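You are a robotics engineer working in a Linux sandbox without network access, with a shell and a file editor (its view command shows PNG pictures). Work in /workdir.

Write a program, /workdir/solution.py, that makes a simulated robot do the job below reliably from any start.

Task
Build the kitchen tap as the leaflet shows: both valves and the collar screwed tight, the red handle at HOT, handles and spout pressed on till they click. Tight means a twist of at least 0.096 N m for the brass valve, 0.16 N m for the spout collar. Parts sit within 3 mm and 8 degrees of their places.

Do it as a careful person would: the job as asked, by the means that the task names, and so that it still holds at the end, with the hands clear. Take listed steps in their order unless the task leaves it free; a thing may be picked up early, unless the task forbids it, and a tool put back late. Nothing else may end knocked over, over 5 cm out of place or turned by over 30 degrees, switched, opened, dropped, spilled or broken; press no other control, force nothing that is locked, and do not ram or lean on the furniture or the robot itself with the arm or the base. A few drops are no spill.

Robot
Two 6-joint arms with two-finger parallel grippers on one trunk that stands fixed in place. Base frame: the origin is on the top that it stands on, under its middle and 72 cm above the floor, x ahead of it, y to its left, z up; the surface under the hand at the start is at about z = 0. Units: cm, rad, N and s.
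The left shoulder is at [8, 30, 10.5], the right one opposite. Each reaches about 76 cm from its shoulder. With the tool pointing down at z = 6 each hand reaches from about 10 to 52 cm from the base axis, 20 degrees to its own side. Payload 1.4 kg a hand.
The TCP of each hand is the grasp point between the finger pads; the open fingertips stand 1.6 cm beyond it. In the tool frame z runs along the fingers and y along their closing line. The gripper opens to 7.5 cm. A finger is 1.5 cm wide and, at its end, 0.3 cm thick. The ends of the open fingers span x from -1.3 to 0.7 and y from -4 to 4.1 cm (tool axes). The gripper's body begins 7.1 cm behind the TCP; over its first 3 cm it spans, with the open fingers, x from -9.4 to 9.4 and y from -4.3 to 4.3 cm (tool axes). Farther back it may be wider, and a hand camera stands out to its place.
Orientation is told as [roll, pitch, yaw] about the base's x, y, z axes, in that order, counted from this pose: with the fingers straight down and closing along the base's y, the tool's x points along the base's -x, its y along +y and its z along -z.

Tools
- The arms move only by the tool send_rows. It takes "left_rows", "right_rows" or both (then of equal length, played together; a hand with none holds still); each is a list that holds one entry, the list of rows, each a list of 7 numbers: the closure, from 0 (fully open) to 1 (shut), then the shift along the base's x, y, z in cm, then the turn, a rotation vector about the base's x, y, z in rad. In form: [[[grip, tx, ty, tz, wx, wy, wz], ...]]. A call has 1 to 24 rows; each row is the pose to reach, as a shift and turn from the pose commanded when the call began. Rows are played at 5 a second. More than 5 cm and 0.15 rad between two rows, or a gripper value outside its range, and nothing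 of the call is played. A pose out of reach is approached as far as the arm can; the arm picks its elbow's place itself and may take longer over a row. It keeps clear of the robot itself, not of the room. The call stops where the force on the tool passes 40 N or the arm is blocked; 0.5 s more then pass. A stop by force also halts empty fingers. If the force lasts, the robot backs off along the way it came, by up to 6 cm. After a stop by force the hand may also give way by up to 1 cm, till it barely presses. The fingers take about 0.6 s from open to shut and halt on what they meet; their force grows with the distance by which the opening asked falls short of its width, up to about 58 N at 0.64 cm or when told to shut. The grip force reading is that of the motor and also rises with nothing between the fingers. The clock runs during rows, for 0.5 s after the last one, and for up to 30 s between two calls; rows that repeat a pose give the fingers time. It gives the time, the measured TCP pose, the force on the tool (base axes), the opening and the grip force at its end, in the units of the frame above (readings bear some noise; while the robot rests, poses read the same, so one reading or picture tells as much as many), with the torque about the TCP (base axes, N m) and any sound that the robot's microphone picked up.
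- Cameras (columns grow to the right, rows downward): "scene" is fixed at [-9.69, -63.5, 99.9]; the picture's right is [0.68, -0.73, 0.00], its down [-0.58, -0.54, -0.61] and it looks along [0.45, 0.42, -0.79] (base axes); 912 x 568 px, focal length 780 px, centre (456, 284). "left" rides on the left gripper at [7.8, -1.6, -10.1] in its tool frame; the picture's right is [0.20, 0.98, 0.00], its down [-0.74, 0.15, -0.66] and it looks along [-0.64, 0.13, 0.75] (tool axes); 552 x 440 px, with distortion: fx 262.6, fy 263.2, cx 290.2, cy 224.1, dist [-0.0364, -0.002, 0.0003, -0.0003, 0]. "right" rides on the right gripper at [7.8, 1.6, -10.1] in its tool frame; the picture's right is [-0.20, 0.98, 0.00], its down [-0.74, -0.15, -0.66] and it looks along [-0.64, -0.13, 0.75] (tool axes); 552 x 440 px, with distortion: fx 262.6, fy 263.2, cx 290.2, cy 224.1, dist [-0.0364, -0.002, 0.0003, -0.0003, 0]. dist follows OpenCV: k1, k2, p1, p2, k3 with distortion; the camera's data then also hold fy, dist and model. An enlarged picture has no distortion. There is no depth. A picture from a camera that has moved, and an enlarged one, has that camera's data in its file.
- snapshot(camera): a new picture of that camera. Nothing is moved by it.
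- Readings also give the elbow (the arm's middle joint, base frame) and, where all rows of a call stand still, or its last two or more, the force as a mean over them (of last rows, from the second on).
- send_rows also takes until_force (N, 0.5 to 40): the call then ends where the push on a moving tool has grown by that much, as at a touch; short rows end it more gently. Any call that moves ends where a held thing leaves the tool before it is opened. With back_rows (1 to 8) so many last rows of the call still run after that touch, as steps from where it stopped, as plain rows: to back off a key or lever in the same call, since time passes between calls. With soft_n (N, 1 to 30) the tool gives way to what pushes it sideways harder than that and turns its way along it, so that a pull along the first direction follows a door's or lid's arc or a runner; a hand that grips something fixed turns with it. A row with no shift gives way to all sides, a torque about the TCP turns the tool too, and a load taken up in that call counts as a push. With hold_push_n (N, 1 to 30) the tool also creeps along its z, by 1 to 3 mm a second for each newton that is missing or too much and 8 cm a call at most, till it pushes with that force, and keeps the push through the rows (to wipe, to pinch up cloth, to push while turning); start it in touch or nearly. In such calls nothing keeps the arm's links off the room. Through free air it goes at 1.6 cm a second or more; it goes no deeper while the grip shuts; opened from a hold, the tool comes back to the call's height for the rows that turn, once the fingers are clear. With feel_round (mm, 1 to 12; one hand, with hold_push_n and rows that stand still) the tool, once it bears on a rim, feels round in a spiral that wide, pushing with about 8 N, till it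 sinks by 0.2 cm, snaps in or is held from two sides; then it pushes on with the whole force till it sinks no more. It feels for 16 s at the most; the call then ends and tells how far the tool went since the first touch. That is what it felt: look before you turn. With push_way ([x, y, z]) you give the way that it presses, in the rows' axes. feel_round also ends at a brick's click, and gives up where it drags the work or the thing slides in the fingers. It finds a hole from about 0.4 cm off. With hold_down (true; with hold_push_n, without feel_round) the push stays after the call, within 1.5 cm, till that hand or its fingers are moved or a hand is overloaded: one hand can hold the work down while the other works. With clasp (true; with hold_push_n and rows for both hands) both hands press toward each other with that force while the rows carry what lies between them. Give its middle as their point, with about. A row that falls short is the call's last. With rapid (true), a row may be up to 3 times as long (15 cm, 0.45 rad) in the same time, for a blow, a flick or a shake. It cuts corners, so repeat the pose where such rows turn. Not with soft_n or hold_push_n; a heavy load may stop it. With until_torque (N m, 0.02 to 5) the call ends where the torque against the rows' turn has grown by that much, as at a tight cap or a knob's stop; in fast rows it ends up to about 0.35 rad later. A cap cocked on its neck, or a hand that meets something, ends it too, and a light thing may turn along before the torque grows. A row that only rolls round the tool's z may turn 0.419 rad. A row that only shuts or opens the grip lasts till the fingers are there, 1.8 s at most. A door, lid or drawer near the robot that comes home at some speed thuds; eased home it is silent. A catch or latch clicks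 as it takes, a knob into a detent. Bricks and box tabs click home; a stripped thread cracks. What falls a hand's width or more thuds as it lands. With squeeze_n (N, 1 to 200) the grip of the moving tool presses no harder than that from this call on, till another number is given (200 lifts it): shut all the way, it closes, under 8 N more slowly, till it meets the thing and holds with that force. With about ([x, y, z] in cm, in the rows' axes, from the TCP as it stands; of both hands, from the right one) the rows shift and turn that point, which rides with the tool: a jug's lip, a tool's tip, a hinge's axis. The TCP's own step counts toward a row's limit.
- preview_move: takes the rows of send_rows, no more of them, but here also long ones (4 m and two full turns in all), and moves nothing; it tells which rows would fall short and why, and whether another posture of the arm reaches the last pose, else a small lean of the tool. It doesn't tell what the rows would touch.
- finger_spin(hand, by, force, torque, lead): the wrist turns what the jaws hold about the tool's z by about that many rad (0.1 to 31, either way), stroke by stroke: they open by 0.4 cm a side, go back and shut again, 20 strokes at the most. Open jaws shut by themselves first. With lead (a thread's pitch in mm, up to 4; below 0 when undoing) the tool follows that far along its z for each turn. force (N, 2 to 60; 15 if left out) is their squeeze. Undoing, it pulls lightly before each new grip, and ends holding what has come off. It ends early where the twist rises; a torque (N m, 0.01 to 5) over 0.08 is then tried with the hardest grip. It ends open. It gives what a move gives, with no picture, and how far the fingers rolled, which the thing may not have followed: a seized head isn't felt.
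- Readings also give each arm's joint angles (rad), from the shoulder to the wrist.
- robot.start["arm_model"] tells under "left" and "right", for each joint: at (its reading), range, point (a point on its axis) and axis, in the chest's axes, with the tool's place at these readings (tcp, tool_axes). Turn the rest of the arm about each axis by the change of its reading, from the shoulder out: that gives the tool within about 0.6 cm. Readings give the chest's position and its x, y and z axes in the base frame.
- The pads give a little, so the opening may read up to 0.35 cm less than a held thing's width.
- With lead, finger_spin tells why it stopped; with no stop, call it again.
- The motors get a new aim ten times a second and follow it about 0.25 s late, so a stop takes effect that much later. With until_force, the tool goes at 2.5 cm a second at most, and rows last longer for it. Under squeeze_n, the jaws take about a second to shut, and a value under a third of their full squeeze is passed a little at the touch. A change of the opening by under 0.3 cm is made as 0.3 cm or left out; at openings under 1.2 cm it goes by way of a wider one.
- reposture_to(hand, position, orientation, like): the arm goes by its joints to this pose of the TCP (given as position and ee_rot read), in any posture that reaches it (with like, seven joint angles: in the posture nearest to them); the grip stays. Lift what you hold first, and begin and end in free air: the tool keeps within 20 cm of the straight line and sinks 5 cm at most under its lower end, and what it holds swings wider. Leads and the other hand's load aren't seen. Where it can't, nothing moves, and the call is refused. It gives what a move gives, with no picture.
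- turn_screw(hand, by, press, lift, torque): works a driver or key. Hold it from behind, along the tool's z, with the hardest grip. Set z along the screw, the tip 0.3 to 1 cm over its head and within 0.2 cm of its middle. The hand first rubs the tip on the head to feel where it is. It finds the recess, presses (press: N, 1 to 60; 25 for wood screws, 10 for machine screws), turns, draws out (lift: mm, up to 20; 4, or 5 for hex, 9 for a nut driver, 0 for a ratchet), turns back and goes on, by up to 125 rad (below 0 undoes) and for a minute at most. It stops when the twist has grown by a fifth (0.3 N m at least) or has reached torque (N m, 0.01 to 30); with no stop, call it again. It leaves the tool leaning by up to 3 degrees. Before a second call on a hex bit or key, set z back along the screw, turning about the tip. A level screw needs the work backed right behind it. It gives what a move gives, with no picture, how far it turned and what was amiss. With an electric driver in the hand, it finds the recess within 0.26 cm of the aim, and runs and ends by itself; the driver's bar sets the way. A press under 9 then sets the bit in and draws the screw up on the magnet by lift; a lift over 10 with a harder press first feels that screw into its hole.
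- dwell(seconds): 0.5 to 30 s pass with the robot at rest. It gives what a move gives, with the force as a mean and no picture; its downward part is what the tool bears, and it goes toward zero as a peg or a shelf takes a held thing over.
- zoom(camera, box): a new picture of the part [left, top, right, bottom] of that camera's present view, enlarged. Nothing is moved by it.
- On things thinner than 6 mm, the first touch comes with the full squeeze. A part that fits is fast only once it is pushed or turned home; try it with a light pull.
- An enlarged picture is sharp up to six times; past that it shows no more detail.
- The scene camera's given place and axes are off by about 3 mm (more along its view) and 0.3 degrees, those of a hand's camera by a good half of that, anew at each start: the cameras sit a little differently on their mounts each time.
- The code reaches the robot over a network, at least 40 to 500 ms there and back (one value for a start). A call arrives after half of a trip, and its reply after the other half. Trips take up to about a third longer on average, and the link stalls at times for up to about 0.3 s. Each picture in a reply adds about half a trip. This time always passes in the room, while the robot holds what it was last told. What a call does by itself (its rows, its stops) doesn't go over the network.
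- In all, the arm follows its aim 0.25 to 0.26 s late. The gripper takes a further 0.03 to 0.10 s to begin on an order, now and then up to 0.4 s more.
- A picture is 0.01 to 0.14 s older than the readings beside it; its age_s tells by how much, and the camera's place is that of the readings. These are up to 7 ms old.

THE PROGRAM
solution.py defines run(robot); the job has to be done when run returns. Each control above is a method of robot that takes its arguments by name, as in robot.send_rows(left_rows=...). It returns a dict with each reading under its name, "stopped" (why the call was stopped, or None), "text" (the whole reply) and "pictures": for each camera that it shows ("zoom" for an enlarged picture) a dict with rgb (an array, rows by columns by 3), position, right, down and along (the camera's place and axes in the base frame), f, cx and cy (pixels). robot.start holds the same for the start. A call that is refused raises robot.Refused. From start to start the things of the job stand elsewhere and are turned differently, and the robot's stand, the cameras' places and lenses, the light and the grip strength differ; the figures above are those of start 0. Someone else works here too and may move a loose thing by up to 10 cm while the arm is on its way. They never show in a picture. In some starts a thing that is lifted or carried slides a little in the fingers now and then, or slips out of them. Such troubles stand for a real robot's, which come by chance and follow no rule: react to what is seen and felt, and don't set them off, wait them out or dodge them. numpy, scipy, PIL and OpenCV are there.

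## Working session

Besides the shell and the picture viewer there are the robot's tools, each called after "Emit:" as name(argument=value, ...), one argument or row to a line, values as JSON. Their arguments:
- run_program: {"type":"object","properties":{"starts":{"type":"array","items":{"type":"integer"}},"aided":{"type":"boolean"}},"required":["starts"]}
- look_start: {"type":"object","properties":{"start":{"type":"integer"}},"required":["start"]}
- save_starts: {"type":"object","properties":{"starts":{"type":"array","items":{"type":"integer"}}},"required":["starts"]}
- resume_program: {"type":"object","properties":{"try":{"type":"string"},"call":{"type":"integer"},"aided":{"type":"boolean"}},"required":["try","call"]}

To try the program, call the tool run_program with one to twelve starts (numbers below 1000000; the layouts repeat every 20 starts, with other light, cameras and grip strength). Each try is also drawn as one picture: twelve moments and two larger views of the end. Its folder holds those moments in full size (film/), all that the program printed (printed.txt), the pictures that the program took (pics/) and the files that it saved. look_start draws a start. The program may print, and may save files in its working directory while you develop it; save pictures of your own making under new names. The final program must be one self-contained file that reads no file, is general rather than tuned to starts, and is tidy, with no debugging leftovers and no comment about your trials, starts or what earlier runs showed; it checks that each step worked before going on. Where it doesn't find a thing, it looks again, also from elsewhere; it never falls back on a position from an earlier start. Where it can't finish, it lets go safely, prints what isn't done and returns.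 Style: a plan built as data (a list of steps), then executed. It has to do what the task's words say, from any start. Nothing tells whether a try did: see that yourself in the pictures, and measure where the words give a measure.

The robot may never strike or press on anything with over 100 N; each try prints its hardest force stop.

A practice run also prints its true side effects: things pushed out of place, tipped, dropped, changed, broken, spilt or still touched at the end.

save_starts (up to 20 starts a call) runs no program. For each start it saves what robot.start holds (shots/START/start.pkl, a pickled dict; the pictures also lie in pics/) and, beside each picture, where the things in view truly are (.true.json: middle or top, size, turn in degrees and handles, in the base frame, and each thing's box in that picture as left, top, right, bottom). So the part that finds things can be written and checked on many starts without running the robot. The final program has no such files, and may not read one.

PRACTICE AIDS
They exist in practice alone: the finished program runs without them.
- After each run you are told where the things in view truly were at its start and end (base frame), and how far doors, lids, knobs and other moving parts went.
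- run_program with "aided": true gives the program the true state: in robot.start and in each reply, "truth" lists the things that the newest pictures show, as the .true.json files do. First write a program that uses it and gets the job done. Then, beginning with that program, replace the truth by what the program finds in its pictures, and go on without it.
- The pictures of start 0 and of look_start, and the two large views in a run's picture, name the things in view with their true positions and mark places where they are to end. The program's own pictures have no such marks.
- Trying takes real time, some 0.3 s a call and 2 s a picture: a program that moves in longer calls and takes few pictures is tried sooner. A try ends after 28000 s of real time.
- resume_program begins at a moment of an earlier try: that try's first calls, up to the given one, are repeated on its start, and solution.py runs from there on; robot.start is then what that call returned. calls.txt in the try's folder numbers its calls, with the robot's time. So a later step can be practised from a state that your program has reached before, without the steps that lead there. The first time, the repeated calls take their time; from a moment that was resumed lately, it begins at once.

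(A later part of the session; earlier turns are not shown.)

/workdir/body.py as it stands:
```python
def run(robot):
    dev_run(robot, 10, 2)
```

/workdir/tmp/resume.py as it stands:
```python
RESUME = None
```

```bash
cd /workdir && wc -l src/*.py dev/*.py body.py mk.sh tmp/resume.py && cat src/10_geometry.py src/40_hand.py
```

```text
   168 src/10_geometry.py
   199 src/20_shapes.py
   192 src/30_vision.py
    86 src/35_search.py
   180 src/40_hand.py
   333 src/50_bench.py
   351 src/60_job.py
    58 src/70_plan.py
    40 dev/ba.py
    47 dev/ba2.py
    21 dev/body_seq.py
   134 dev/fit0.py
   132 dev/hooks.py
    41 dev/kin.py
    11 dev/mont.py
    25 dev/parts0.py
    20 dev/plot.py
    23 dev/rect.py
    34 dev/show.py
    46 dev/spout.py
    13 dev/sv.py
    23 dev/xl.py
     2 body.py
    11 mk.sh
     1 tmp/resume.py
  2191 total
"""Builds the kitchen tap of the leaflet with two soft arms and their hand cameras.

The arms' readings are millimetres and degrees off, so every fine move is made against what the
hand camera sees: outline models of the tap body and of its parts are fitted to its pictures.
Lengths are in cm, angles in rad unless a name says otherwise. A pose is a 4 x 4 matrix.
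"""
from collections import Counter
from dataclasses import dataclass
from itertools import product

import cv2
import numpy as np
from numpy.linalg import inv, norm
from scipy.spatial.transform import Rotation


class Trouble(Exception):
    """Something did not go as it should."""


# ---------------------------------------------------------------- geometry

UP = np.array([0.0, 0.0, 1.0])
TOOL_DOWN = np.diag([-1.0, 1.0, -1.0])
DEG = np.pi / 180


def rot(vector):
    return cv2.Rodrigues(np.asarray(vector, float))[0]


def rotvec(matrix):
    return Rotation.from_matrix(matrix[:3, :3]).as_rotvec()


def frame(axes=np.eye(3), place=(0, 0, 0)):
    pose = np.eye(4)
    pose[:3, :3], pose[:3, 3] = axes, place
    return pose


def carry(pose, points):
    return np.asarray(points, float) @ pose[:3, :3].T + pose[:3, 3]


def unit(v):
    v = np.asarray(v, float)
    return v / (norm(v, axis=-1, keepdims=True) + 1e-12)


def shifted(pose, shift):
    return frame(pose[:3, :3], pose[:3, 3] + shift)


def raised(pose, height):
    return shifted(pose, height * UP)


def backed(pose, distance):
    """A hand's pose drawn back along its fingers."""
    return shifted(pose, -distance * pose[:3, 2])


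def turned(pose, vector, centre):
    turn = rot(vector)
    return frame(turn, centre - turn @ centre) @ pose


def upright(x, y, z, yaw=0.0):
    return frame(rot(yaw * UP), (x, y, z))


def yaw_of(pose):
    """The heading of a pose, taken from its y axis (for a hand: its closing line)."""
    return np.arctan2(-pose[0, 1], pose[1, 1])


def lean_of(pose):
    return np.arccos(np.clip(pose[2, 2], -1, 1))


def swing(a, b):
    """The shortest turn that takes direction a to direction b, as a rotation vector."""
    axis = np.cross(unit(a), unit(b))
    return unit(axis) * np.arctan2(norm(axis), unit(a) @ unit(b))


def wrap(angle, period=2 * np.pi):
    return (angle + period / 2) % period - period / 2


def levelled(pose, rest, pivot):
    """The pose, put with the same side up as rest and with the pivot (own frame) at the same height."""
    point = carry(pose, pivot)
    return raised(turned(pose, swing(pose[:3, :3] @ rest[2, :3], UP), point), carry(rest, pivot)[2] - point[2])


def between(a, b, share):
    turn = rot(share * rotvec(b[:3, :3] @ a[:3, :3].T))
    return frame(turn @ a[:3, :3], a[:3, 3] + share * (b[:3, 3] - a[:3, 3]))


def tool_axes(yaw, tilt):
    """Fingers down, then leaning forward by tilt, the whole turned to yaw."""
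    return rot(yaw * UP) @ rot([0, -tilt, 0]) @ TOOL_DOWN


def clean(axes):
    u, _, vt = np.linalg.svd(axes)
    return u @ vt


class Arm:
    """Kinematics of one arm."""

    STIFFNESS = np.array([80, 80, 80, 40, 10, 10]) * 100.0  # of the joints, N cm / rad

    def __init__(self, model, chest):
        used = [i for i, axis in enumerate(model["axis"]) if norm(axis) > 0.5]
        self.rest = np.array(model["at"])[used]
        self.limits = np.array(model["range"])[used]
        self.points = carry(chest, np.array(model["point"])[used])
        self.axes = unit(np.array(model["axis"])[used]) @ chest[:3, :3].T
        self.tool = chest @ frame(clean(np.array(model["tool_axes"]).T), model["tcp"])
        self.base = self.points[0, :2]

    def forward(self, joints):
        """The tool's pose and the Jacobian (shift above turn)."""
        link = np.eye(4)
        points, axes = [], []
        for point, axis, angle in zip(self.points, self.axes, joints - self.rest):
            points.append(carry(link, point))
            axes.append(link[:3, :3] @ axis)
            link = link @ turned(np.eye(4), axis * angle, point)
        pose = link @ self.tool
        return pose, np.hstack([np.cross(axes, pose[:3, 3] - points), axes]).T

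    def inverse(self, pose):
        """Joint angles for a pose, limits aside, or None."""
        joints = self.rest.copy()
        joints[0] += self.axes[0, 2] * self.bearing(pose[:3, 3])
        for _ in range(40):
            now, jacobian = self.forward(joints)
            error = np.r_[pose[:3, 3] - now[:3, 3], rotvec(pose[:3, :3] @ now[:3, :3].T)]
            if norm(error[:3]) < 1e-4 and norm(error[3:]) < 1e-5:
                return joints
            step = np.linalg.lstsq(jacobian, error, rcond=1e-6)[0]
            joints += step * min(1.0, 0.4 / np.abs(step).max())
        return None

    def margin(self, pose):
        """How far the joints stay from their ends at this pose; below zero it is out of reach."""
        joints = self.inverse(pose)
        if joints is None:
            return -1.0
        room = np.minimum(joints - self.limits[:, 0], self.limits[:, 1] - joints)
        room[2] = min(room[2], joints[2] - 0.45)  # keep the elbow from straightening
        return room.min()

    def pushing(self, pose, force):
        """What to command so that the soft joints bear this force with the tool at this pose."""
        joints = self.inverse(pose)
        if joints is None:
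            raise Trouble("the place is out of reach")
        return self.forward(joints + force @ self.forward(joints)[1][:3] / self.STIFFNESS)[0]

    def bearing(self, point):
        return np.arctan2(point[1] - self.base[1], point[0] - self.base[0])


# ---------------------------------------------------------------- one hand

WIDE, MEDIUM, CLOSE = (0, 0, 552, 440), (120, 10, 460, 282), (190, 100, 390, 260)  # parts of the picture
TILES = [(left, 0, left + 340, 272) for left in (0, 106, 212)]
FINGERTIPS = TIP * UP


class Hand:
    """Moves one arm by poses in the true frame; its camera keeps the readings' error known."""

    def __init__(self, robot, side):
        self.robot, self.side = robot, side
        start = robot.start
        self.arm = Arm(start["arm_model"][side], frame(clean(np.array(start["chest axes"]).T), start["chest position"]))
        self.clicked = False
        self.note(start)
        self.read = frame(self.arm.tool[:3, :3], self.read[:3, 3])
        self.aim = self.read.copy()  # the pose last commanded
        self.mount = inv(self.read) @ self.camera_pose(start["pictures"][side])
        self.mount_error = np.zeros(3)
        self.twist, self.shift = np.eye(3), np.zeros(3)  # from read to true
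        self.closure, self.squeeze = 0.0, 200
        self.part, self.hold = None, None  # the held part, and its pose in the tool's frame
        self.error_at_source = None  # twist and shift where that part was taken

    # -- readings

    def note(self, reply):
        self.clicked |= "snap" in reply["text"]
        angles = reply[self.side + "_ee_rot"]
        self.read = frame(Rotation.from_euler("xyz", angles).as_matrix() @ TOOL_DOWN, reply[self.side + "_position"])
        self.force = np.array(reply[self.side + "_wrist_force"], float)
        self.width = reply[self.side + "_grip_width"]

    @property
    def pose(self):
        return frame(self.twist @ self.read[:3, :3], self.read[:3, 3] + self.shift)

    @property
    def load(self):
        """The pose of the held part."""
        return self.pose @ self.hold

    @property
    def holding(self):
        return self.part is not None and self.width > self.part.how.width - 0.5

    def as_read(self, pose):
        return frame(self.twist.T @ pose[:3, :3], pose[:3, 3] - self.shift)

    def correct(self, change, views=()):
        """Takes in that the hand is truly at change @ pose."""
        true = change @ self.pose
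        self.twist, self.shift = clean(true[:3, :3] @ self.read[:3, :3].T), true[:3, 3] - self.read[:3, 3]
        for view in views:
            view.correct(change)

    def margin(self, pose):
        return self.arm.margin(self.as_read(pose))

    def within_reach(self, pose):
        """The pose, leaning outward about the fingertips as far as the wrist needs it."""
        axis = rot(self.arm.bearing(pose[:3, 3]) * UP) @ (0, -1, 0)
        for lean in np.arange(0, 50, 3) * DEG:
            leaning = turned(pose, lean * axis, carry(pose, FINGERTIPS))
            if self.margin(leaning) > 0.03:
                return leaning
        return pose

    @property
    def lag(self):
        """How far the commanded pose is ahead of the hand: shift, and turn about the vertical."""
        return np.r_[self.aim[:3, 3] - self.read[:3, 3], rotvec(self.aim[:3, :3] @ self.read[:3, :3].T)[2]]

    # -- pictures

    @staticmethod
    def camera_pose(picture):
        return frame(clean(np.array([picture["right"], picture["down"], picture["along"]]).T), picture["position"])

    def look(self, box=MEDIUM):
        reply = self.robot.zoom(camera=self.side, box=list(box))
        self.clicked |= "snap" in reply["text"]
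        picture = reply["pictures"]["zoom"]
        self.read = self.camera_pose(picture) @ inv(self.mount)
        return View(picture, self.pose @ shifted(self.mount, self.mount_error), self.pose, self.width)

    def box_round(self, point, half_width):
        """The part of the camera's picture that shows so many cm to either side of a point."""
        seen = carry(inv(self.pose @ self.mount), point)
        half = np.clip(263 * half_width / norm(seen), 46, 270) * np.array([1, 0.8])
        middle = np.clip((290, 224) + 263 * seen[:2] / max(seen[2], 1), half, (552, 440) - half)
        return [int(v) for v in (*middle - half, *middle + half)]

    def find_fingers(self):
        """Measures where the camera really sits, from the outline of the open fingers."""
        view = self.look((170, 120, 410, 312))
        view.width = None
        pose, score = fit([view], finger_shape(self.width), view.tool, 0.004, 0.25, pivot=view.eye)
        if score > 0.45:
            self.mount_error -= carry(inv(view.tool) @ pose, FINGERTIPS) - FINGERTIPS
        return score > 0.45

    # -- moves

    def send(self, aims, closures=None, **options):
        """Plays commanded poses as rows. Gives the reason if the robot stopped them."""
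        closures = [self.closure] * len(aims) if closures is None else closures
        for first in range(0, len(aims), 24):
            batch = list(zip(aims, closures))[first:first + 24]
            rows = [[float(v) for v in (closure, *(aim[:3, 3] - self.aim[:3, 3]), *rotvec(aim[:3, :3] @ self.aim[:3, :3].T))]
                    for aim, closure in batch]
            reply = self.robot.send_rows(**{self.side + "_rows": [rows]}, squeeze_n=self.squeeze, **options)
            self.note(reply)
            self.aim, self.closure = batch[-1]
            if reply["stopped"] or "out of reach" in reply["text"]:
                self.aim = self.read.copy()  # the robot goes on from where it got to
                return reply["stopped"]
        return None

    def rows_to(self, aims, pace=2.5, turn_pace=0.13):
        """Commanded poses along straight lines through the aims."""
        rows, last = [], self.aim
        for aim in aims:
            turn = norm(rotvec(aim[:3, :3] @ last[:3, :3].T))
            count = int(max(norm(aim[:3, 3] - last[:3, 3]) / pace, turn / turn_pace)) + 1
            rows += [between(last, aim, share) for share in np.arange(1, count + 1) / count]
            last = aim
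        return rows

    def play(self, aims, pace=2.5, width=None):
        """Plays a move that nothing should stop."""
        rows = self.rows_to(aims, pace)
        closure = self.closure if width is None else 1 - width / OPEN
        stop = self.send(rows + rows[-1:], [closure] * (len(rows) + 1))
        if stop:
            raise Trouble(f"the {self.side} arm was stopped: {stop}")

    def glide(self, *goals, pace=2.5, width=None):
        """Goes through free air, to within some millimetres."""
        self.play([self.as_read(goal) for goal in goals], pace, width)

    def aim_for(self, goal):
        """What to command for a goal nearby, if the arm goes on trailing its aim as it does now."""
        goal = self.as_read(goal)
        return frame(clean(goal[:3, :3] @ self.read[:3, :3].T @ self.aim[:3, :3]),
                     goal[:3, 3] - self.read[:3, 3] + self.aim[:3, 3])

    def nudge(self, goal, pace=0.6):
        self.play([self.aim_for(goal)], pace)

    def settle(self, goal, point, aside, high):
        """Creeps in free air till the point (tool frame) is where the goal puts it."""
        for _ in range(7):
            miss = carry(goal, point) - carry(self.pose, point)
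            askew = norm(rotvec(goal[:3, :3] @ self.pose[:3, :3].T)) > 1.2 * DEG
            if norm(miss[:2]) < aside and abs(miss[2]) < high and not askew:
                break
            miss[2] *= 0.75 * (abs(miss[2]) > high / 2)  # the shoulder sticks and then jumps
            step = shifted(self.pose, miss)
            if askew:
                step = turned(step, rotvec(goal[:3, :3] @ step[:3, :3].T), carry(step, point))
            self.nudge(step, max(0.12, norm(miss) / 6))

    def push(self, pose, force):
        """Bears down with about this force, the tool being held up at this pose."""
        self.play([self.arm.pushing(self.as_read(pose), -force * UP)], 0.25)

    def relax(self):
        """Stops pushing."""
        self.play([self.read])

    def grip(self, squeeze):
        self.squeeze = squeeze
        self.send([self.aim] * 7, [1.0] * 7)

    def spread(self, width):
        self.send([self.aim] * 3, [max(0.0, 1 - width / OPEN)] * 3)
```

```bash
cd /workdir && cat src/50_bench.py
```

```text
# ---------------------------------------------------------------- the parts

@dataclass(frozen=True)
class Handling:
    """What a kind of part looks like, how it is held, and the heights of its foot on the tap."""
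    colour: str  # None for bare metal and white
    period: float  # it looks the same after this turn
    width: float  # between the fingers
    height: float
    depth: float  # the fingertips reach this far past its top
    squeeze: float
    mouth: float  # here it meets the first thing on its way down
    let_go: float  # here it comes to rest
    home: float  # here it ends

    @property
    def slack(self):
        """If it stops this far short of its rest, it has still entered its socket."""
        return float(np.clip(0.3 * (self.mouth - self.let_go), 0.25, 0.5))


ROUND = 1 * DEG
HANDLING = {
    "valve": Handling("brass", 60 * DEG, HEX_FLATS, 5.4, 2.75, 25, BOSS, 8.15, 7.4),
    "shroud": Handling(None, ROUND, 4.0, 1.8, 1.2, 20, 12.8, BOSS, BOSS),
    "red handle": Handling("red", ROUND, 4.1, 3.05, 2.05, 25, 12.8, 11.65, 11.45),
    "blue handle": Handling("blue", ROUND, 4.1, 3.05, 2.05, 25, 12.8, 11.65, 11.45),
    "limiter": Handling("orange", ROUND, 2.2, 1.2, 0.55, 15, NIPPLE, NIPPLE - 0.5, DECK),
    "bush": Handling(None, ROUND, 2.3, 2.8, 1.1, 15, NIPPLE, NIPPLE - 0.4, 8.4),
    "collar": Handling(None, ROUND, 3.8, 2.2, 1.4, 25, 11.2, 9.95, SHOULDER),
    "spout": Handling("brass", 360 * DEG, 2.0, 21.5, 1.9, 200, 11.6, 9.25, 8.6),
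}
SPOUT_LYING = frame([[0, 0, 1], [1, 0, 0], [0, 1, 0]], (0, 0, BOARD + 2.2))  # on its cradles


@dataclass(eq=False)
class Part:
    kind: str
    pose: np.ndarray  # where it stands, or stood before it was taken
    socket: str = None  # where it has been put
    done: bool = False

    @property
    def shape(self):
        return SHAPES[self.kind]

    @property
    def how(self):
        return HANDLING[self.kind]

    @property
    def middle(self):
        return carry(self.pose, self.shape.middle)


def ready_poses(kind):
    """The shape by which a kind of part is found, and the ways in which it may lie ready."""
    if kind == "spout":
        return SPOUT_FOOT, [upright(0, 0, 0, yaw * DEG) @ SPOUT_LYING for yaw in range(0, 360, 15)]
    return SHAPES[kind], [upright(0, 0, BOARD, yaw * DEG) for yaw in ((0, 20, 40) if kind == "valve" else (0,))]


def fit_standing(views, part, lean, shift, others):
    """Fits a part that stands free near its known pose. Gives its pose, or None."""
    step, count = {"valve": (20 * DEG, 1), "spout": (4 * DEG, 2)}.get(part.kind, (lean, 0))
    starts = [turned(part.pose, k * step * UP, part.middle) for k in sorted(range(-count, count + 1), key=abs)]
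    pose, score = fit(views, part.shape, part.pose, np.array([lean, lean, step]), shift, others=others, starts=starts)
    if score < 0.38 or contrast(views[0], part.shape, pose, others) < 0.08:
        return None
    twist = yaw_of(inv(part.pose) @ pose)
    return pose @ upright(0, 0, 0, wrap(twist, part.how.period) - twist)


# ---------------------------------------------------------------- knowing what stands where

# distance from the arm's foot, bearing towards the other arm (degrees), height, tilt (degrees)
LOOKOUTS = [(22, 45, 22, 24), (18, 10, 18, 5), (18, 60, 18, 5), (36, 28, 24, 22), (18, -45, 18, 5), (32, 0, 22, 18)]


class Bench:
    """Keeps track of the tap, the parts and the hands, and moves the hands among them."""

    def __init__(self, robot):
        self.hands = [Hand(robot, "left"), Hand(robot, "right")]
        self.tap = None
        self.parts = []

    def other(self, hand):
        return self.hands[hand is self.hands[0]]

    def nearest_hand(self, point):
        return min(self.hands, key=lambda hand: norm(point[:2] - hand.arm.base))

    def seat(self, socket, height, yaw=0.0):
        return self.tap @ upright(0, SOCKETS[socket], height, yaw)

    def assembly(self):
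        """The shape of the tap as far as it is built."""
        shape = TAP
        for part in self.parts:
            if part.done and part.kind != "limiter":
                shape = shape.joined(part.shape, inv(self.tap) @ part.pose)
        return shape

    def placed(self, parts):
        held = {hand.part: hand.load for hand in self.hands if hand.part}
        return [(part.shape, held.get(part, part.pose)) for part in parts]

    def things(self, but=None):
        """The shapes and poses of all that is known."""
        return [(TAP, self.tap)] * (self.tap is not None) + self.placed(p for p in self.parts if p is not but)

    # -- travelling

    def gap(self, points, but=None):
        """The least distance of the points from all that is known."""
        feet = [(ARM_FOOT, upright(*hand.arm.base, 0)) for hand in self.hands]
        gaps = [shape.gap(carry(inv(at), points)) for shape, at in self.things(but) + feet]
        return min(*gaps, points[:, 2].min() - BOARD + 1.0)

    def clearance(self, pose, width, but=None):
        return self.gap(carry(pose, gripper_points(width)), but)

    def strain(self, hand, poses, width, part):
        """How ill these poses suit a hand: near the ends of its joints, or near things other than the part."""
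        return (40 * max(0, 0.1 - min(map(hand.margin, poses))) +
                3 * max(0, 1.5 - min(self.clearance(pose, width, part) for pose in poses)))

    def travel(self, hand, goal, width=None):
        """Goes up, over everything and down to the goal."""
        points = gripper_points(max(hand.width, width or 0))
        if hand.part:
            points = np.vstack([points, carry(hand.hold, hand.part.shape.rims())])
        way = [between(hand.pose, goal, share) for share in np.linspace(0, 1, 9)]
        top = 0.0
        for pose in way[1:-1]:
            pose = raised(pose, max(0, top - pose[2, 3]))
            while pose[2, 3] < 36 and self.gap(carry(pose, points), hand.part) < 2.5:
                pose = raised(pose, 1.0)
            top = pose[2, 3]
        hand.glide(*(hand.within_reach(raised(pose, max(0, top - pose[2, 3]))) for pose in way), pace=3.0)
        hand.glide(goal, pace=1.5, width=width)

    def park(self, hand):
        side = np.sign(hand.arm.base[1])
        goal = frame(tool_axes(side * 25 * DEG, 20 * DEG), (*hand.arm.base + (20, side * 9), 20))
        if norm(hand.pose[:3, 3] - goal[:3, 3]) > 4:
            self.travel(hand, goal, OPEN)

    def go_to_lookout(self, hand, distance, inward, height, tilt):
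        """Takes the hand's camera to a place with a wide view, if there is room."""
        bearing = -np.sign(hand.arm.base[1]) * inward * DEG
        place = hand.arm.base + distance * np.array([np.cos(bearing), np.sin(bearing)])
        goal = hand.within_reach(frame(tool_axes(bearing, tilt * DEG), (*place, height)))
        room = self.clearance(goal, OPEN) > 2.5
        if room and norm(hand.pose[:3, 3] - goal[:3, 3]) > 3:
            self.travel(hand, goal, OPEN)
        return room

    # -- where the hands truly are

    def look(self, hand, box):
        view, other = hand.look(box), self.other(hand)
        view.strangers.append((other.pose, other.width))
        return view

    def anchor(self, hand, box, turn, shift):
        """Finds out where the hand truly is, from the tap in its picture. Gives that view, or None."""
        view, shape = self.look(hand, box), self.assembly()
        others = self.placed(part for part in self.parts if not part.done)
        if len(view.outline(shape, self.tap, others)[0]) < 80:
            return None
        pose, score = fit([view], shape, self.tap, turn, shift, hand.pose[:3, 3], others)
        if score < 0.43:
            return None
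        hand.correct(self.tap @ inv(pose), [view])
        return view

    def get_bearings(self, hand, box=MEDIUM, turn=2.5 * DEG, shift=0.5):
        """Like anchor, but it tries again with a wider look."""
        view = self.anchor(hand, box, turn, shift)
        if not view and self.anchor(hand, WIDE, 4 * DEG, 0.8):
            view = self.anchor(hand, box, 1.5 * DEG, 0.3)
        if not view:
            raise Trouble(f"the {hand.side} camera does not find the tap")
        return view

    def watch(self, watcher, point, distance=19):
        """Brings a free hand's camera to look at a point on the tap from the side."""
        toward = unit(np.r_[watcher.arm.base - point[:2], 0]) @ rot(np.sign(watcher.arm.base[1]) * 20 * DEG * UP)
        axes = tool_axes(np.arctan2(-toward[1], -toward[0]), 34 * DEG)
        self.travel(watcher, watcher.within_reach(frame(axes, point + distance * toward + 12 * UP)), OPEN)
        self.get_bearings(watcher, watcher.box_round(point, 15.0), 3 * DEG)

    # -- finding the tap and the parts

    def find_tap(self):
        """Finds the tap, which from then on is the yardstick for both hands."""
        shape, tap = self.assembly(), None
        for place in LOOKOUTS:
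            finders = []
            for hand in self.hands:
                if self.go_to_lookout(hand, *place):
                    pose, score = max((spot_tap(self.look(hand, box), shape) for box in TILES), key=lambda found: found[1])
                    if score > 0.5:
                        if tap is None:
                            tap = turned(pose, swing(pose[:3, 2], UP), hand.pose[:3, 3])
                            tap[2, 3] = 0.0
                        hand.correct(tap @ inv(pose))
                        finders.append(hand)
            if finders:
                break
        else:
            raise Trouble("the tap body is not found")
        if len(finders) == 2:  # the hands' places are read better than their headings
            read, true = (np.array([getattr(hand, name)[:3, 3] for hand in finders]) * (1, 1, 0) for name in ("read", "pose"))
            change = turned(frame(place=(read - true).mean(0)), swing(true[0] - true[1], read[0] - read[1]), read.mean(0))
            tap = change @ tap
            for hand in finders:
                hand.correct(change)
        for part in self.parts:
            if part.socket:
                part.pose = tap @ inv(self.tap) @ part.pose
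        self.tap = tap

    def search(self, kinds):
        """Looks round from one place after another till there is a part for each of these kinds."""
        for place, hand in product(LOOKOUTS, self.hands):
            if not Counter(kinds) - Counter(part.kind for part in self.parts):
                break
            if self.go_to_lookout(hand, *place):
                self.scan(hand)

    def scan(self, hand):
        """Takes in the loose parts that this hand's camera sees on its side of the bench."""
        def is_new(point):
            own, far = (norm(point[:2] - h.arm.base) for h in (hand, self.other(hand)))
            known = [carry(part.pose, ready_poses(part.kind)[0].middle) for part in self.parts]
            return own < far + 8 and all(norm((point - other)[:2]) > 2.2 for other in known)

        wide = self.anchor(hand, WIDE, 3 * DEG, 0.6) or self.look(hand, WIDE)
        others, hints, seen = self.things(), [], []
        for view, (kind, how) in product([self.look(hand, box) for box in TILES], HANDLING.items()):
            shape, rests = ready_poses(kind)
            hints += [(kind, pose, carry(pose, shape.middle)) for pose in spot(view, shape, rests, how.colour, others)]
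        for _, _, place in hints:
            if is_new(place) and all(norm(place - other) > 2.2 for other in seen):
                seen.append(place)
                guesses = [(kind, pose) for kind, pose, near in hints if norm(near - place) <= 2.2]
                part = self.identify(self.look(hand, hand.box_round(place, 5.0)), wide, place, guesses, others)
                if part and is_new(carry(part.pose, ready_poses(part.kind)[0].middle)):
                    self.parts.append(part)

    def identify(self, view, wide, place, guesses, others):
        """The part that best explains a close view of a place, or None."""
        options = [(0.0, None)]
        for kind, how in HANDLING.items():
            shape, rests = ready_poses(kind)
            height = carry(rests[0], shape.middle)[2]
            starts = [pose for name, pose in guesses if name == kind]
            if kind != "spout":
                starts += [put_on_level(view, shape, shifted(rest, place - carry(rest, shape.middle)), height) for rest in rests]
            colours = (how.colour, None) if how.colour == "blue" else (how.colour,)  # glare can wash the blue out
            if starts and any(has_colour(view, shape, starts[0], colour) for colour in colours):
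                pose, score = fit([view], shape, starts[0], np.array([2, 2, 20]) * DEG, 0.5, others=others, starts=starts)
                clear = contrast(view, shape, pose, others)
                merit = (score + clear - 0.5) * len(view.outline(shape, pose, others)[0]) ** 0.5
                pose = levelled(put_on_level(view, shape, pose, height), rests[0], shape.middle)
                if kind == "spout":
                    pose = self.spout_from_foot(wide, pose, others)
                if score > 0.4 and clear > 0.15 and pose is not None:
                    options.append((merit, Part(kind, pose)))
        return max(options, key=lambda option: option[0])[1]

    @staticmethod
    def spout_from_foot(view, foot, others):
        """The pose of the lying spout, whose bend may run to either side of its foot, or None."""
        poses = [turned(foot @ upright(0, 0, 0, flip), yaw * DEG * UP, foot[:3, 3])
                 for flip in (0, np.pi) for yaw in range(-8, 9, 2)]
        glints, pose = max(((contrast(view, SPOUT_GLINTS, pose, others), pose) for pose in poses), key=lambda o: o[0])
        return pose if glints > 0.15 else None

    # -- measuring a part

    def sight(self, hand, part, lean, shift):
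        """The pose at which a standing part is seen, or None."""
        view = self.look(hand, hand.box_round(part.middle, part.shape.size))
        return fit_standing([view], part, lean, shift, self.things(part))

    def locate(self, hand, part, lean=1.5 * DEG, shift=0.3):
        """Finds a loose part anew. As it rests on the level, it also tells the hand's height and lean."""
        pose = self.sight(hand, part, lean, shift)
        if pose is None:
            raise Trouble(f"the {part.kind} is not where it was")
        part.pose = levelled(pose, part.pose, part.shape.middle)
        hand.correct(part.pose @ inv(pose))

    def follow(self, hand, part):
        """Finds how high a part stands in its socket and how it is turned. Gives its height over home."""
        pose = self.sight(hand, part, 1.0 * DEG, 0.25)
        if pose is None:
            raise Trouble(f"the {part.kind} is not seen in its socket")
        seen = carry(pose, part.shape.middle) - part.shape.middle
        part.pose = self.seat(part.socket, seen[2], yaw_of(inv(self.tap) @ pose))
        hand.correct(frame(place=part.pose[:3, 3] - seen))
        return seen[2] - part.how.home

    def fit_hold(self, hand, views):
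        """Measures how the part sits in the fingers, where it may have slid."""
        part = hand.part
        if not hand.holding:
            raise Trouble(f"the {part.kind} is not in the fingers")
        pivot, others = hand.pose[:3, 3], self.things(part)
        pose, score = fit(views, part.shape, hand.load, 1.5 * DEG, 0.2, pivot, others)
        starts = [turned(hand.load, a * DEG * hand.pose[:3, 1], pivot) for a in (0, -8, 8)]
        slid, better = fit(views, part.shape, hand.load, 6 * DEG, 0.5, pivot, others, starts)
        if better > score + 0.06:
            pose, score = slid, better
        if score < 0.3:
            raise Trouble(f"the {part.kind} sits amiss in the fingers")
        hand.hold = inv(hand.pose) @ pose

    def check_hold(self, hand):
        self.fit_hold(hand, [self.look(hand, WIDE if hand.part.kind == "spout" else CLOSE)])

    def cross_check(self, hand):
        """Measures the held part against the tap with both cameras; one alone misjudges its distance."""
        watcher, tall = self.other(hand), hand.part.kind == "spout"
        own = self.get_bearings(hand, WIDE if tall else MEDIUM, 2 * DEG, 0.4)
        box = watcher.box_round(hand.load[:3, 3] + (6 if tall else -1) * UP, 20 if tall else 7.5)
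        self.fit_hold(hand, [self.get_bearings(watcher, box, 0.3 * DEG, 0.2), own])
```

```bash
cd /workdir && cat src/60_job.py src/70_plan.py
```

```text
# ---------------------------------------------------------------- building

def grasp_on(part, yaw, tilt):
    """The hand's pose for holding a standing part from above, as near this heading as its flats allow."""
    yaw += wrap(yaw_of(part.pose) + 30 * DEG - yaw, part.how.period)
    axes = tool_axes(yaw, tilt)
    tips = rot(yaw * UP) @ (0.5 * np.sin(tilt), 0, part.how.height - part.how.depth + 0.7 * np.sin(tilt))
    return frame(axes, part.pose[:3, 3] + tips - TIP * axes[:, 2])


def spout_grasp(height, heading, tilt):
    """The hand's pose, in the spout's frame, for holding it by its stem from the side."""
    axes = tool_axes(heading * DEG, tilt * DEG)
    return frame(axes, height * UP - (TIP - 0.9) * axes[:, 2])


class Job(Bench):
    """The skills that the plan is made of."""

    # -- choosing a grasp

    def best_grasp(self, hand, part, lift, tilt, width):
        """The least strain with which the part can be held where it stands and higher up, and that grasp."""
        bearing = hand.arm.bearing(part.pose[:3, 3])
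        best = np.inf, None
        for aside in sorted(range(-75, 76, 15), key=abs):
            grasp = grasp_on(part, bearing + aside * DEG, tilt)
            cost = abs(wrap(yaw_of(grasp) - bearing)) / (90 * DEG)
            if cost < best[0]:
                cost += self.strain(hand, [grasp, raised(grasp, lift)], width, part)
                best = min(best, (cost, grasp), key=lambda option: option[0])
        return best

    def plan_carry(self, part, socket):
        """The hand, its grasp in the part's frame, and the part's turn at the socket."""
        how, options = part.how, []
        if part.kind == "spout":  # held across its bend, it can only go in swivelled to one side
            for hand, side in product(self.hands, (1, -1)):
                grasp, yaw = spout_grasp(6.7, -80 * side, 76), 65 * side * DEG
                poses = [part.pose @ grasp, self.seat(socket, how.let_go, yaw) @ grasp]
                options.append((self.strain(hand, poses, how.width + 1.4, part), hand, grasp, yaw))
        else:
            for hand in self.hands:
                for tilt in np.arange(12, 50, 4) * DEG:
                    cost, pick = self.best_grasp(hand, part, how.depth + 1.5, tilt, how.width + 2.2)
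                    there = Part(part.kind, self.seat(socket, how.let_go))
                    more, place = self.best_grasp(hand, there, how.mouth + 1 - how.let_go, tilt, how.width + 1.4)
                    grasp = inv(part.pose) @ pick
                    yaw = yaw_of(inv(self.tap) @ place @ inv(grasp))
                    options.append((cost + more + tilt / (15 * DEG), hand, grasp, yaw))
                    if cost + more < 0.4:
                        break
        return min(options, key=lambda option: option[0])[1:]

    # -- taking and putting

    def take(self, hand, part, grasp):
        how = part.how
        self.park(self.other(hand))
        self.travel(hand, backed(part.pose @ grasp, how.depth + 2.8), how.width + 2.2)
        self.locate(hand, part, 3 * DEG, 0.9)
        hand.settle(backed(part.pose @ grasp, how.depth + 0.9), FINGERTIPS, 0.25, 0.5)
        self.locate(hand, part)
        hand.nudge(backed(part.pose @ grasp, 0.7), 0.3)
        for _ in range(2):
            self.locate(hand, part)
            hand.settle(part.pose @ grasp, FINGERTIPS, 0.08, 0.1)
        hand.part, hand.hold, hand.error_at_source = part, inv(hand.pose) @ part.pose, (hand.twist, hand.shift)
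        hand.grip(how.squeeze)
        self.check_hold(hand)
        hand.nudge(raised(hand.pose, 3.0))
        self.check_hold(hand)

    def line_up(self, hand, goal):
        """Brings the held part to a pose over its socket."""
        for _ in range(7):
            self.cross_check(hand)
            miss = goal[:3, 3] - hand.load[:3, 3]
            if norm(miss[:2]) < 0.08 and abs(miss[2]) < 0.5 and lean_of(hand.load) < 1.8 * DEG:
                return
            hand.settle(goal @ inv(hand.hold), hand.hold[:3, 3], 0.05, 0.4)
        if norm(miss[:2]) > 0.25:
            raise Trouble(f"the {hand.part.kind} does not line up with its socket")

    def lower(self, hand, goal):
        """Lets the held part down to the goal. Gives how far above it the part came to a stop."""
        free = hand.lag[2]
        for _ in range(30):
            miss = goal[:3, 3] - hand.load[:3, 3]
            if miss[2] > -0.08 or hand.lag[2] < free - 1.1:
                break
            hand.nudge(shifted(hand.pose, (*np.clip(0.7 * miss[:2], -0.1, 0.1), max(miss[2] - 0.08, -0.4))), 0.12)
        return -miss[2]

    def release(self, hand):
        """Opens the fingers round a part that rests."""
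        hand.relax()
        hand.spread(hand.part.how.width + 1.4)
        hand.part = hand.hold = None

    def withdraw(self, hand, part):
        hand.nudge(backed(hand.pose, 7.0 if part.kind == "spout" else part.how.depth + 1.8), 1.0)

    def put(self, part, socket):
        """Takes a loose part and sets it into a socket."""
        how = part.how
        hand, grasp, yaw = self.plan_carry(part, socket)
        self.take(hand, part, grasp)
        above, rest = self.seat(socket, how.mouth + 0.6, yaw), self.seat(socket, how.let_go, yaw)
        self.travel(hand, raised(above, 2.0) @ inv(hand.hold))
        self.watch(self.other(hand), above[:3, 3])
        for _ in range(4):
            self.line_up(hand, above)
            if self.lower(hand, rest) < how.slack:
                break
            hand.relax()
            hand.nudge(raised(hand.pose, above[2, 3] + 0.4 - hand.load[2, 3]), 0.3)
        else:
            raise Trouble(f"the {part.kind} does not enter its socket")
        part.pose, part.socket = self.seat(socket, hand.load[2, 3], yaw_of(inv(self.tap) @ hand.load)), socket
        self.release(hand)
        if part.kind != "limiter" and self.follow(hand, part) + how.home > how.let_go + how.slack + 0.1:
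            raise Trouble(f"the {part.kind} stands too high in its socket")
        self.withdraw(hand, part)

    def approach(self, hand, part, pose, width):
        """Brings a hand to a part in its socket and looks how that stands."""
        self.park(self.other(hand))
        self.travel(hand, pose, width)
        self.get_bearings(hand)
        return self.follow(hand, part)

    # -- screwing

    def screw(self, part, pitch, twist):
        """Turns the part home stroke by stroke, and then on till the wrist gives by this twist."""
        hand, tilt, width = self.nearest_hand(part.middle), 15 * DEG, part.how.width + 1.7
        bearing = hand.arm.bearing(part.middle)
        self.approach(hand, part, backed(grasp_on(part, bearing, tilt), part.how.depth + 1.8), width)
        hand.settle(backed(grasp_on(part, bearing, tilt), part.how.depth + 0.6), FINGERTIPS, 0.2, 0.5)
        hand.settle(backed(grasp_on(part, bearing, tilt), 0.5), FINGERTIPS, 0.2, 0.3)
        jams = 0
        for stroke in range(30):
            if stroke % 3 == 0:
                self.follow(hand, part)
            first = grasp_on(part, bearing + 52 * DEG, tilt)
            back = wrap(yaw_of(first) - bearing) - wrap(yaw_of(hand.pose) - bearing)
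            hand.play([hand.aim_for(turned(first, -a * UP, part.middle)) for a in np.linspace(back, 0, 17)[1:]])
            hand.settle(first, FINGERTIPS, 0.15, 0.15)
            hand.grip(part.how.squeeze)
            if hand.width < part.how.width - 0.5:
                raise Trouble(f"the {part.kind} is not between the fingers")
            axis = carry(hand.aim @ inv(hand.pose), part.middle)
            rows = [raised(turned(hand.aim, -a * UP, axis), -pitch * a / (2 * np.pi)) for a in np.arange(1, 17) * 7.5 * DEG]
            before = yaw_of(hand.pose)
            stopped = hand.send(rows, until_torque=0.15)
            tight = stopped and part.pose[2, 3] < part.how.home + 0.35 and self.tighten(hand, axis, twist)
            angle = wrap(before - yaw_of(hand.pose))
            part.pose = raised(turned(part.pose, -angle * UP, part.middle), -pitch * angle / (2 * np.pi))
            hand.spread(width)
            if stopped:
                hand.relax()
                self.get_bearings(hand, MEDIUM, 1.5 * DEG, 0.3)
                if self.follow(hand, part) < 0.2 and tight:
                    self.withdraw(hand, part)
                    return
                jams += 1
                if jams > 4:
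                    break
        raise Trouble(f"the {part.kind} does not screw home")

    @staticmethod
    def tighten(hand, axis, twist):
        hand.grip(200)
        for _ in range(20):
            hand.play([turned(hand.aim, -1.0 * DEG * UP, axis)])
            if -hand.lag[3] > twist:
                return True
        return False

    # -- pressing

    def press(self, part, point, dip, clicks):
        """Presses the part home with a point (tool x) of the shut fingertips, which dip so far into it."""
        hand, how, point = self.nearest_hand(part.middle), part.how, np.array([point, 0, TIP])
        axes = tool_axes(hand.arm.bearing(part.middle), 20 * DEG)

        def over(height):
            return frame(axes, part.pose[:3, 3] + (how.height + height) * UP - axes @ point)

        self.approach(hand, part, over(2.5), 0)
        for most in (28, 38, 48):
            hand.settle(over(0.8), point, 0.15, 0.3)
            self.follow(hand, part)
            hand.settle(over(0.5), point, 0.08, 0.3)
            hand.nudge(over(0.1 - dip), 0.2)
            base = over(0.5 * (how.home - part.pose[2, 3]) - dip)
            for force in range(most % 5 + 5, most + 1, 5):
                if self.clicked or hand.force[2] > 34:
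                    break
                hand.push(base, force)
            hand.glide(base, pace=1.0)
            part.pose = self.seat(part.socket, how.home + 0.1)
            hand.glide(over(2.5), pace=0.8)
            self.get_bearings(hand, MEDIUM, 1.5 * DEG, 0.3)
            if self.follow(hand, part) < 0.2 and (self.clicked or not clicks):
                return
        raise Trouble(f"the {part.kind} does not press home")

    @property
    def clicked(self):
        return any(hand.clicked for hand in self.hands)

    def swivel_and_press(self, part):
        """Turns the spout to the front while it is still loose, and presses it in there."""
        how, front = part.how, self.seat(part.socket, part.pose[2, 3])
        grasps = [spout_grasp(8.0, side * heading, 80) for heading in (55, 60, 50, 65) for side in (-1, 1)]
        hand, grasp = min(product(self.hands, grasps),
                          key=lambda o: self.strain(o[0], [part.pose @ o[1], front @ o[1]], how.width + 1.6, part))
        share = max(np.linspace(0, 1, 11),
                    key=lambda s: min(0.1, hand.margin(backed(between(part.pose, front, s) @ grasp, 7))))
        watcher = self.other(hand)
        self.park(watcher)
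        self.travel(hand, backed(between(part.pose, front, share) @ grasp, 7), how.width + 2.2)
        self.watch(watcher, front[:3, 3] + 3 * UP, 24)
        for back in (3.0, 0.0):
            self.get_bearings(hand, WIDE)
            hand.settle(backed(between(part.pose, front, share) @ grasp, back), FINGERTIPS, 0.2, 0.4)
        hand.play([hand.aim_for(between(part.pose, front, s) @ grasp) for s in np.linspace(share, 0, 6)])
        self.get_bearings(hand, WIDE)
        hand.settle(part.pose @ grasp, FINGERTIPS, 0.12, 0.3)
        hand.part, hand.hold = part, inv(hand.pose) @ part.pose
        hand.grip(how.squeeze)
        self.cross_check(hand)

        def holding_at(yaw):
            return self.seat(part.socket, how.let_go, yaw) @ inv(hand.hold)

        force, aim, tries = -2.5, 0.0, 0
        hand.play([hand.arm.pushing(hand.as_read(holding_at(yaw)), -force * UP)
                   for yaw in np.linspace(yaw_of(inv(self.tap) @ hand.load), 0, 20)[1:]])
        while not self.clicked and force < 46 and hand.force[2] < 34:
            self.cross_check(hand)
            miss = yaw_of(inv(self.tap) @ hand.load)
            aim, tries = np.clip(aim - 0.8 * miss, -8 * DEG, 8 * DEG), tries + 1
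            if abs(miss) < 0.7 * DEG or tries > 3:
                if abs(miss) > 5 * DEG:
                    raise Trouble("the spout does not swivel to the front")
                force, tries = force + 5, 0
            hand.push(holding_at(aim), force)
        part.pose = self.seat(part.socket, hand.load[2, 3], yaw_of(inv(self.tap) @ hand.load))
        self.release(hand)
        self.withdraw(hand, part)
        self.get_bearings(hand, WIDE)
        if self.follow(hand, part) > 0.3 or not self.clicked:
            raise Trouble("the spout does not click home")

    # -- parts that only drop into place

    def check_seated(self, part):
        if part.pose[2, 3] > part.how.home + 0.25:
            self.press(part, 0.55, 0.0, False)

    def peek(self, part):
        """Looks down the middle socket. Gives the share of the sunk limiter's face that shows its colour."""
        hand = self.nearest_hand(part.middle)
        bearing = hand.arm.bearing(part.middle)
        self.park(self.other(hand))
        place = self.seat(part.socket, 17)[:3, 3] + rot(bearing * UP) @ (4, 0, 0)
        self.travel(hand, hand.within_reach(frame(tool_axes(bearing, 12 * DEG), place)), OPEN)
        self.get_bearings(hand, WIDE)
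        face = self.seat(part.socket, part.how.home + part.how.height)
        view = self.look(hand, hand.box_round(face[:3, 3], 4.0))
        points = carry(face, [(x, y, 0) for x, y in product(np.linspace(-0.9, 0.9, 19), repeat=2) if np.hypot(x, y) < 0.9])
        x, y = np.round(view.pixels(points[view.shows(points, [(TAP, self.tap)])])).astype(int).T
        return painted(view, part.how.colour)[y, x].sum() / (len(x) + 5)

    def check_sunk(self, part):
        if self.peek(part) < 0.15:
            raise Trouble("the limiter is not seen in its socket")

    # -- doing a step, and getting out of trouble

    def prepare(self):
        for hand in self.hands:
            hand.find_fingers()
            hand.glide(hand.within_reach(shifted(hand.pose, 6 * unit(np.r_[hand.arm.base - hand.pose[:2, 3], 0]) + 9 * UP)))

    def perform(self, step, kinds):
        """Does what is left to do of a step; kinds are those of the whole plan."""
        if self.tap is None:
            self.find_tap()
        part = next((p for p in self.parts if (p.kind, p.socket) == (step.kind, step.socket)), None)
        if part is None:
            if all(p.socket or p.kind != step.kind for p in self.parts):
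                self.search(kinds)
            loose = [p for p in self.parts if p.kind == step.kind and not p.socket]
            if not loose:
                raise Trouble(f"no {step.kind} is found")
            part = min(loose, key=lambda p: norm(p.middle - self.seat(step.socket, 0)[:3, 3]))
            for hand in self.hands:
                hand.clicked = False
            self.put(part, step.socket)
        step.finish(self, part, *step.settings)
        part.pose, part.done = self.seat(step.socket, part.how.home, yaw_of(inv(self.tap) @ part.pose)), True

    def put_back(self, hand):
        """Sets the held part down where it was taken."""
        hand.nudge(raised(hand.pose, 3.5))
        hand.twist, hand.shift = hand.error_at_source
        self.travel(hand, raised(hand.part.pose, 3.0) @ inv(hand.hold))
        hand.settle(raised(hand.part.pose, 2.0) @ inv(hand.hold), hand.hold[:3, 3], 0.06, 0.4)
        self.lower(hand, hand.part.pose)

    def free_hands(self):
        """Empties both hands without dropping anything, and takes them out of the way."""
        for hand in self.hands:
            hand.relax()
        for hand in sorted(self.hands, key=lambda hand: hand.part is not None):
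            if hand.holding and not hand.part.socket:
                self.put_back(hand)
            if hand.part:
                self.release(hand)
            elif hand.width > 1.0:
                hand.spread(hand.width + 1.2)
            if self.clearance(hand.pose, hand.width) < 3.0:
                hand.nudge(backed(hand.pose, 5.0), 1.0)
            self.park(hand)

    def review(self, step):
        """Forgets where the unfinished parts were, and looks whether the step's part stands in its socket."""
        how = HANDLING[step.kind]
        known = [part for part in self.parts if part.socket and not part.done]
        self.parts = [part for part in self.parts if part.done]
        self.find_tap()
        if step.kind == "limiter":
            part = Part(step.kind, self.seat(step.socket, how.home), step.socket)
            if self.peek(part) >= 0.15:
                self.parts.append(part)
            return
        for part in known:
            hand = self.nearest_hand(part.middle)
            self.parts.append(part)
            self.watch(hand, part.pose[:3, 3] + 2 * UP, 24 if part.kind == "spout" else 19)
            pose = self.sight(hand, part, 2 * DEG, 0.5)
            if pose is None:
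                self.parts.remove(part)
            elif pose[2, 3] > how.let_go + how.slack + 0.1:
                part.pose, part.socket = levelled(pose, raised(part.pose, pose[2, 3] - part.pose[2, 3]), part.shape.middle), None


# ---------------------------------------------------------------- the plan

@dataclass(frozen=True)
class Step:
    """One part is put into its socket and then finished by a skill with its settings."""
    kind: str
    socket: str
    finish: object
    settings: tuple = ()

    def __str__(self):
        return f"{self.kind} at {self.socket}"


PLAN = [
    Step("valve", "COLD", Job.screw, (0.18, 3.2 * DEG)),
    Step("valve", "HOT", Job.screw, (0.18, 3.2 * DEG)),
    Step("shroud", "HOT", Job.check_seated),
    Step("shroud", "COLD", Job.check_seated),
    Step("red handle", "HOT", Job.press, (0.55, 0.0, True)),
    Step("blue handle", "COLD", Job.press, (0.55, 0.0, True)),
    Step("limiter", "middle", Job.check_sunk),
    Step("bush", "middle", Job.press, (0.05, 1.0, False)),
    Step("collar", "middle", Job.screw, (0.15, 3.8 * DEG)),
    Step("spout", "middle", Job.swivel_and_press),
]
ATTEMPTS = 5


def execute(job, plan, troubles):
    """Works through the plan. Gives the steps that are not done."""
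    kinds = [step.kind for step in plan]
    for index, step in enumerate(plan):
        for attempt in range(ATTEMPTS):
            try:
                if attempt:
                    job.free_hands()
                    job.review(step)
                job.perform(step, kinds)
                break
            except troubles as trouble:
                print(f"{step}: {trouble}")
        else:
            return plan[index:]
    return []


def run(robot):
    job, troubles, left = Job(robot), (Trouble, robot.Refused), PLAN
    try:
        job.prepare()
        left = execute(job, PLAN, troubles)
        job.free_hands()
    except troubles as trouble:
        print(f"Stopped: {trouble}")
    print("Not done: " + "; ".join(map(str, left)) if left else "The tap is built.")
```

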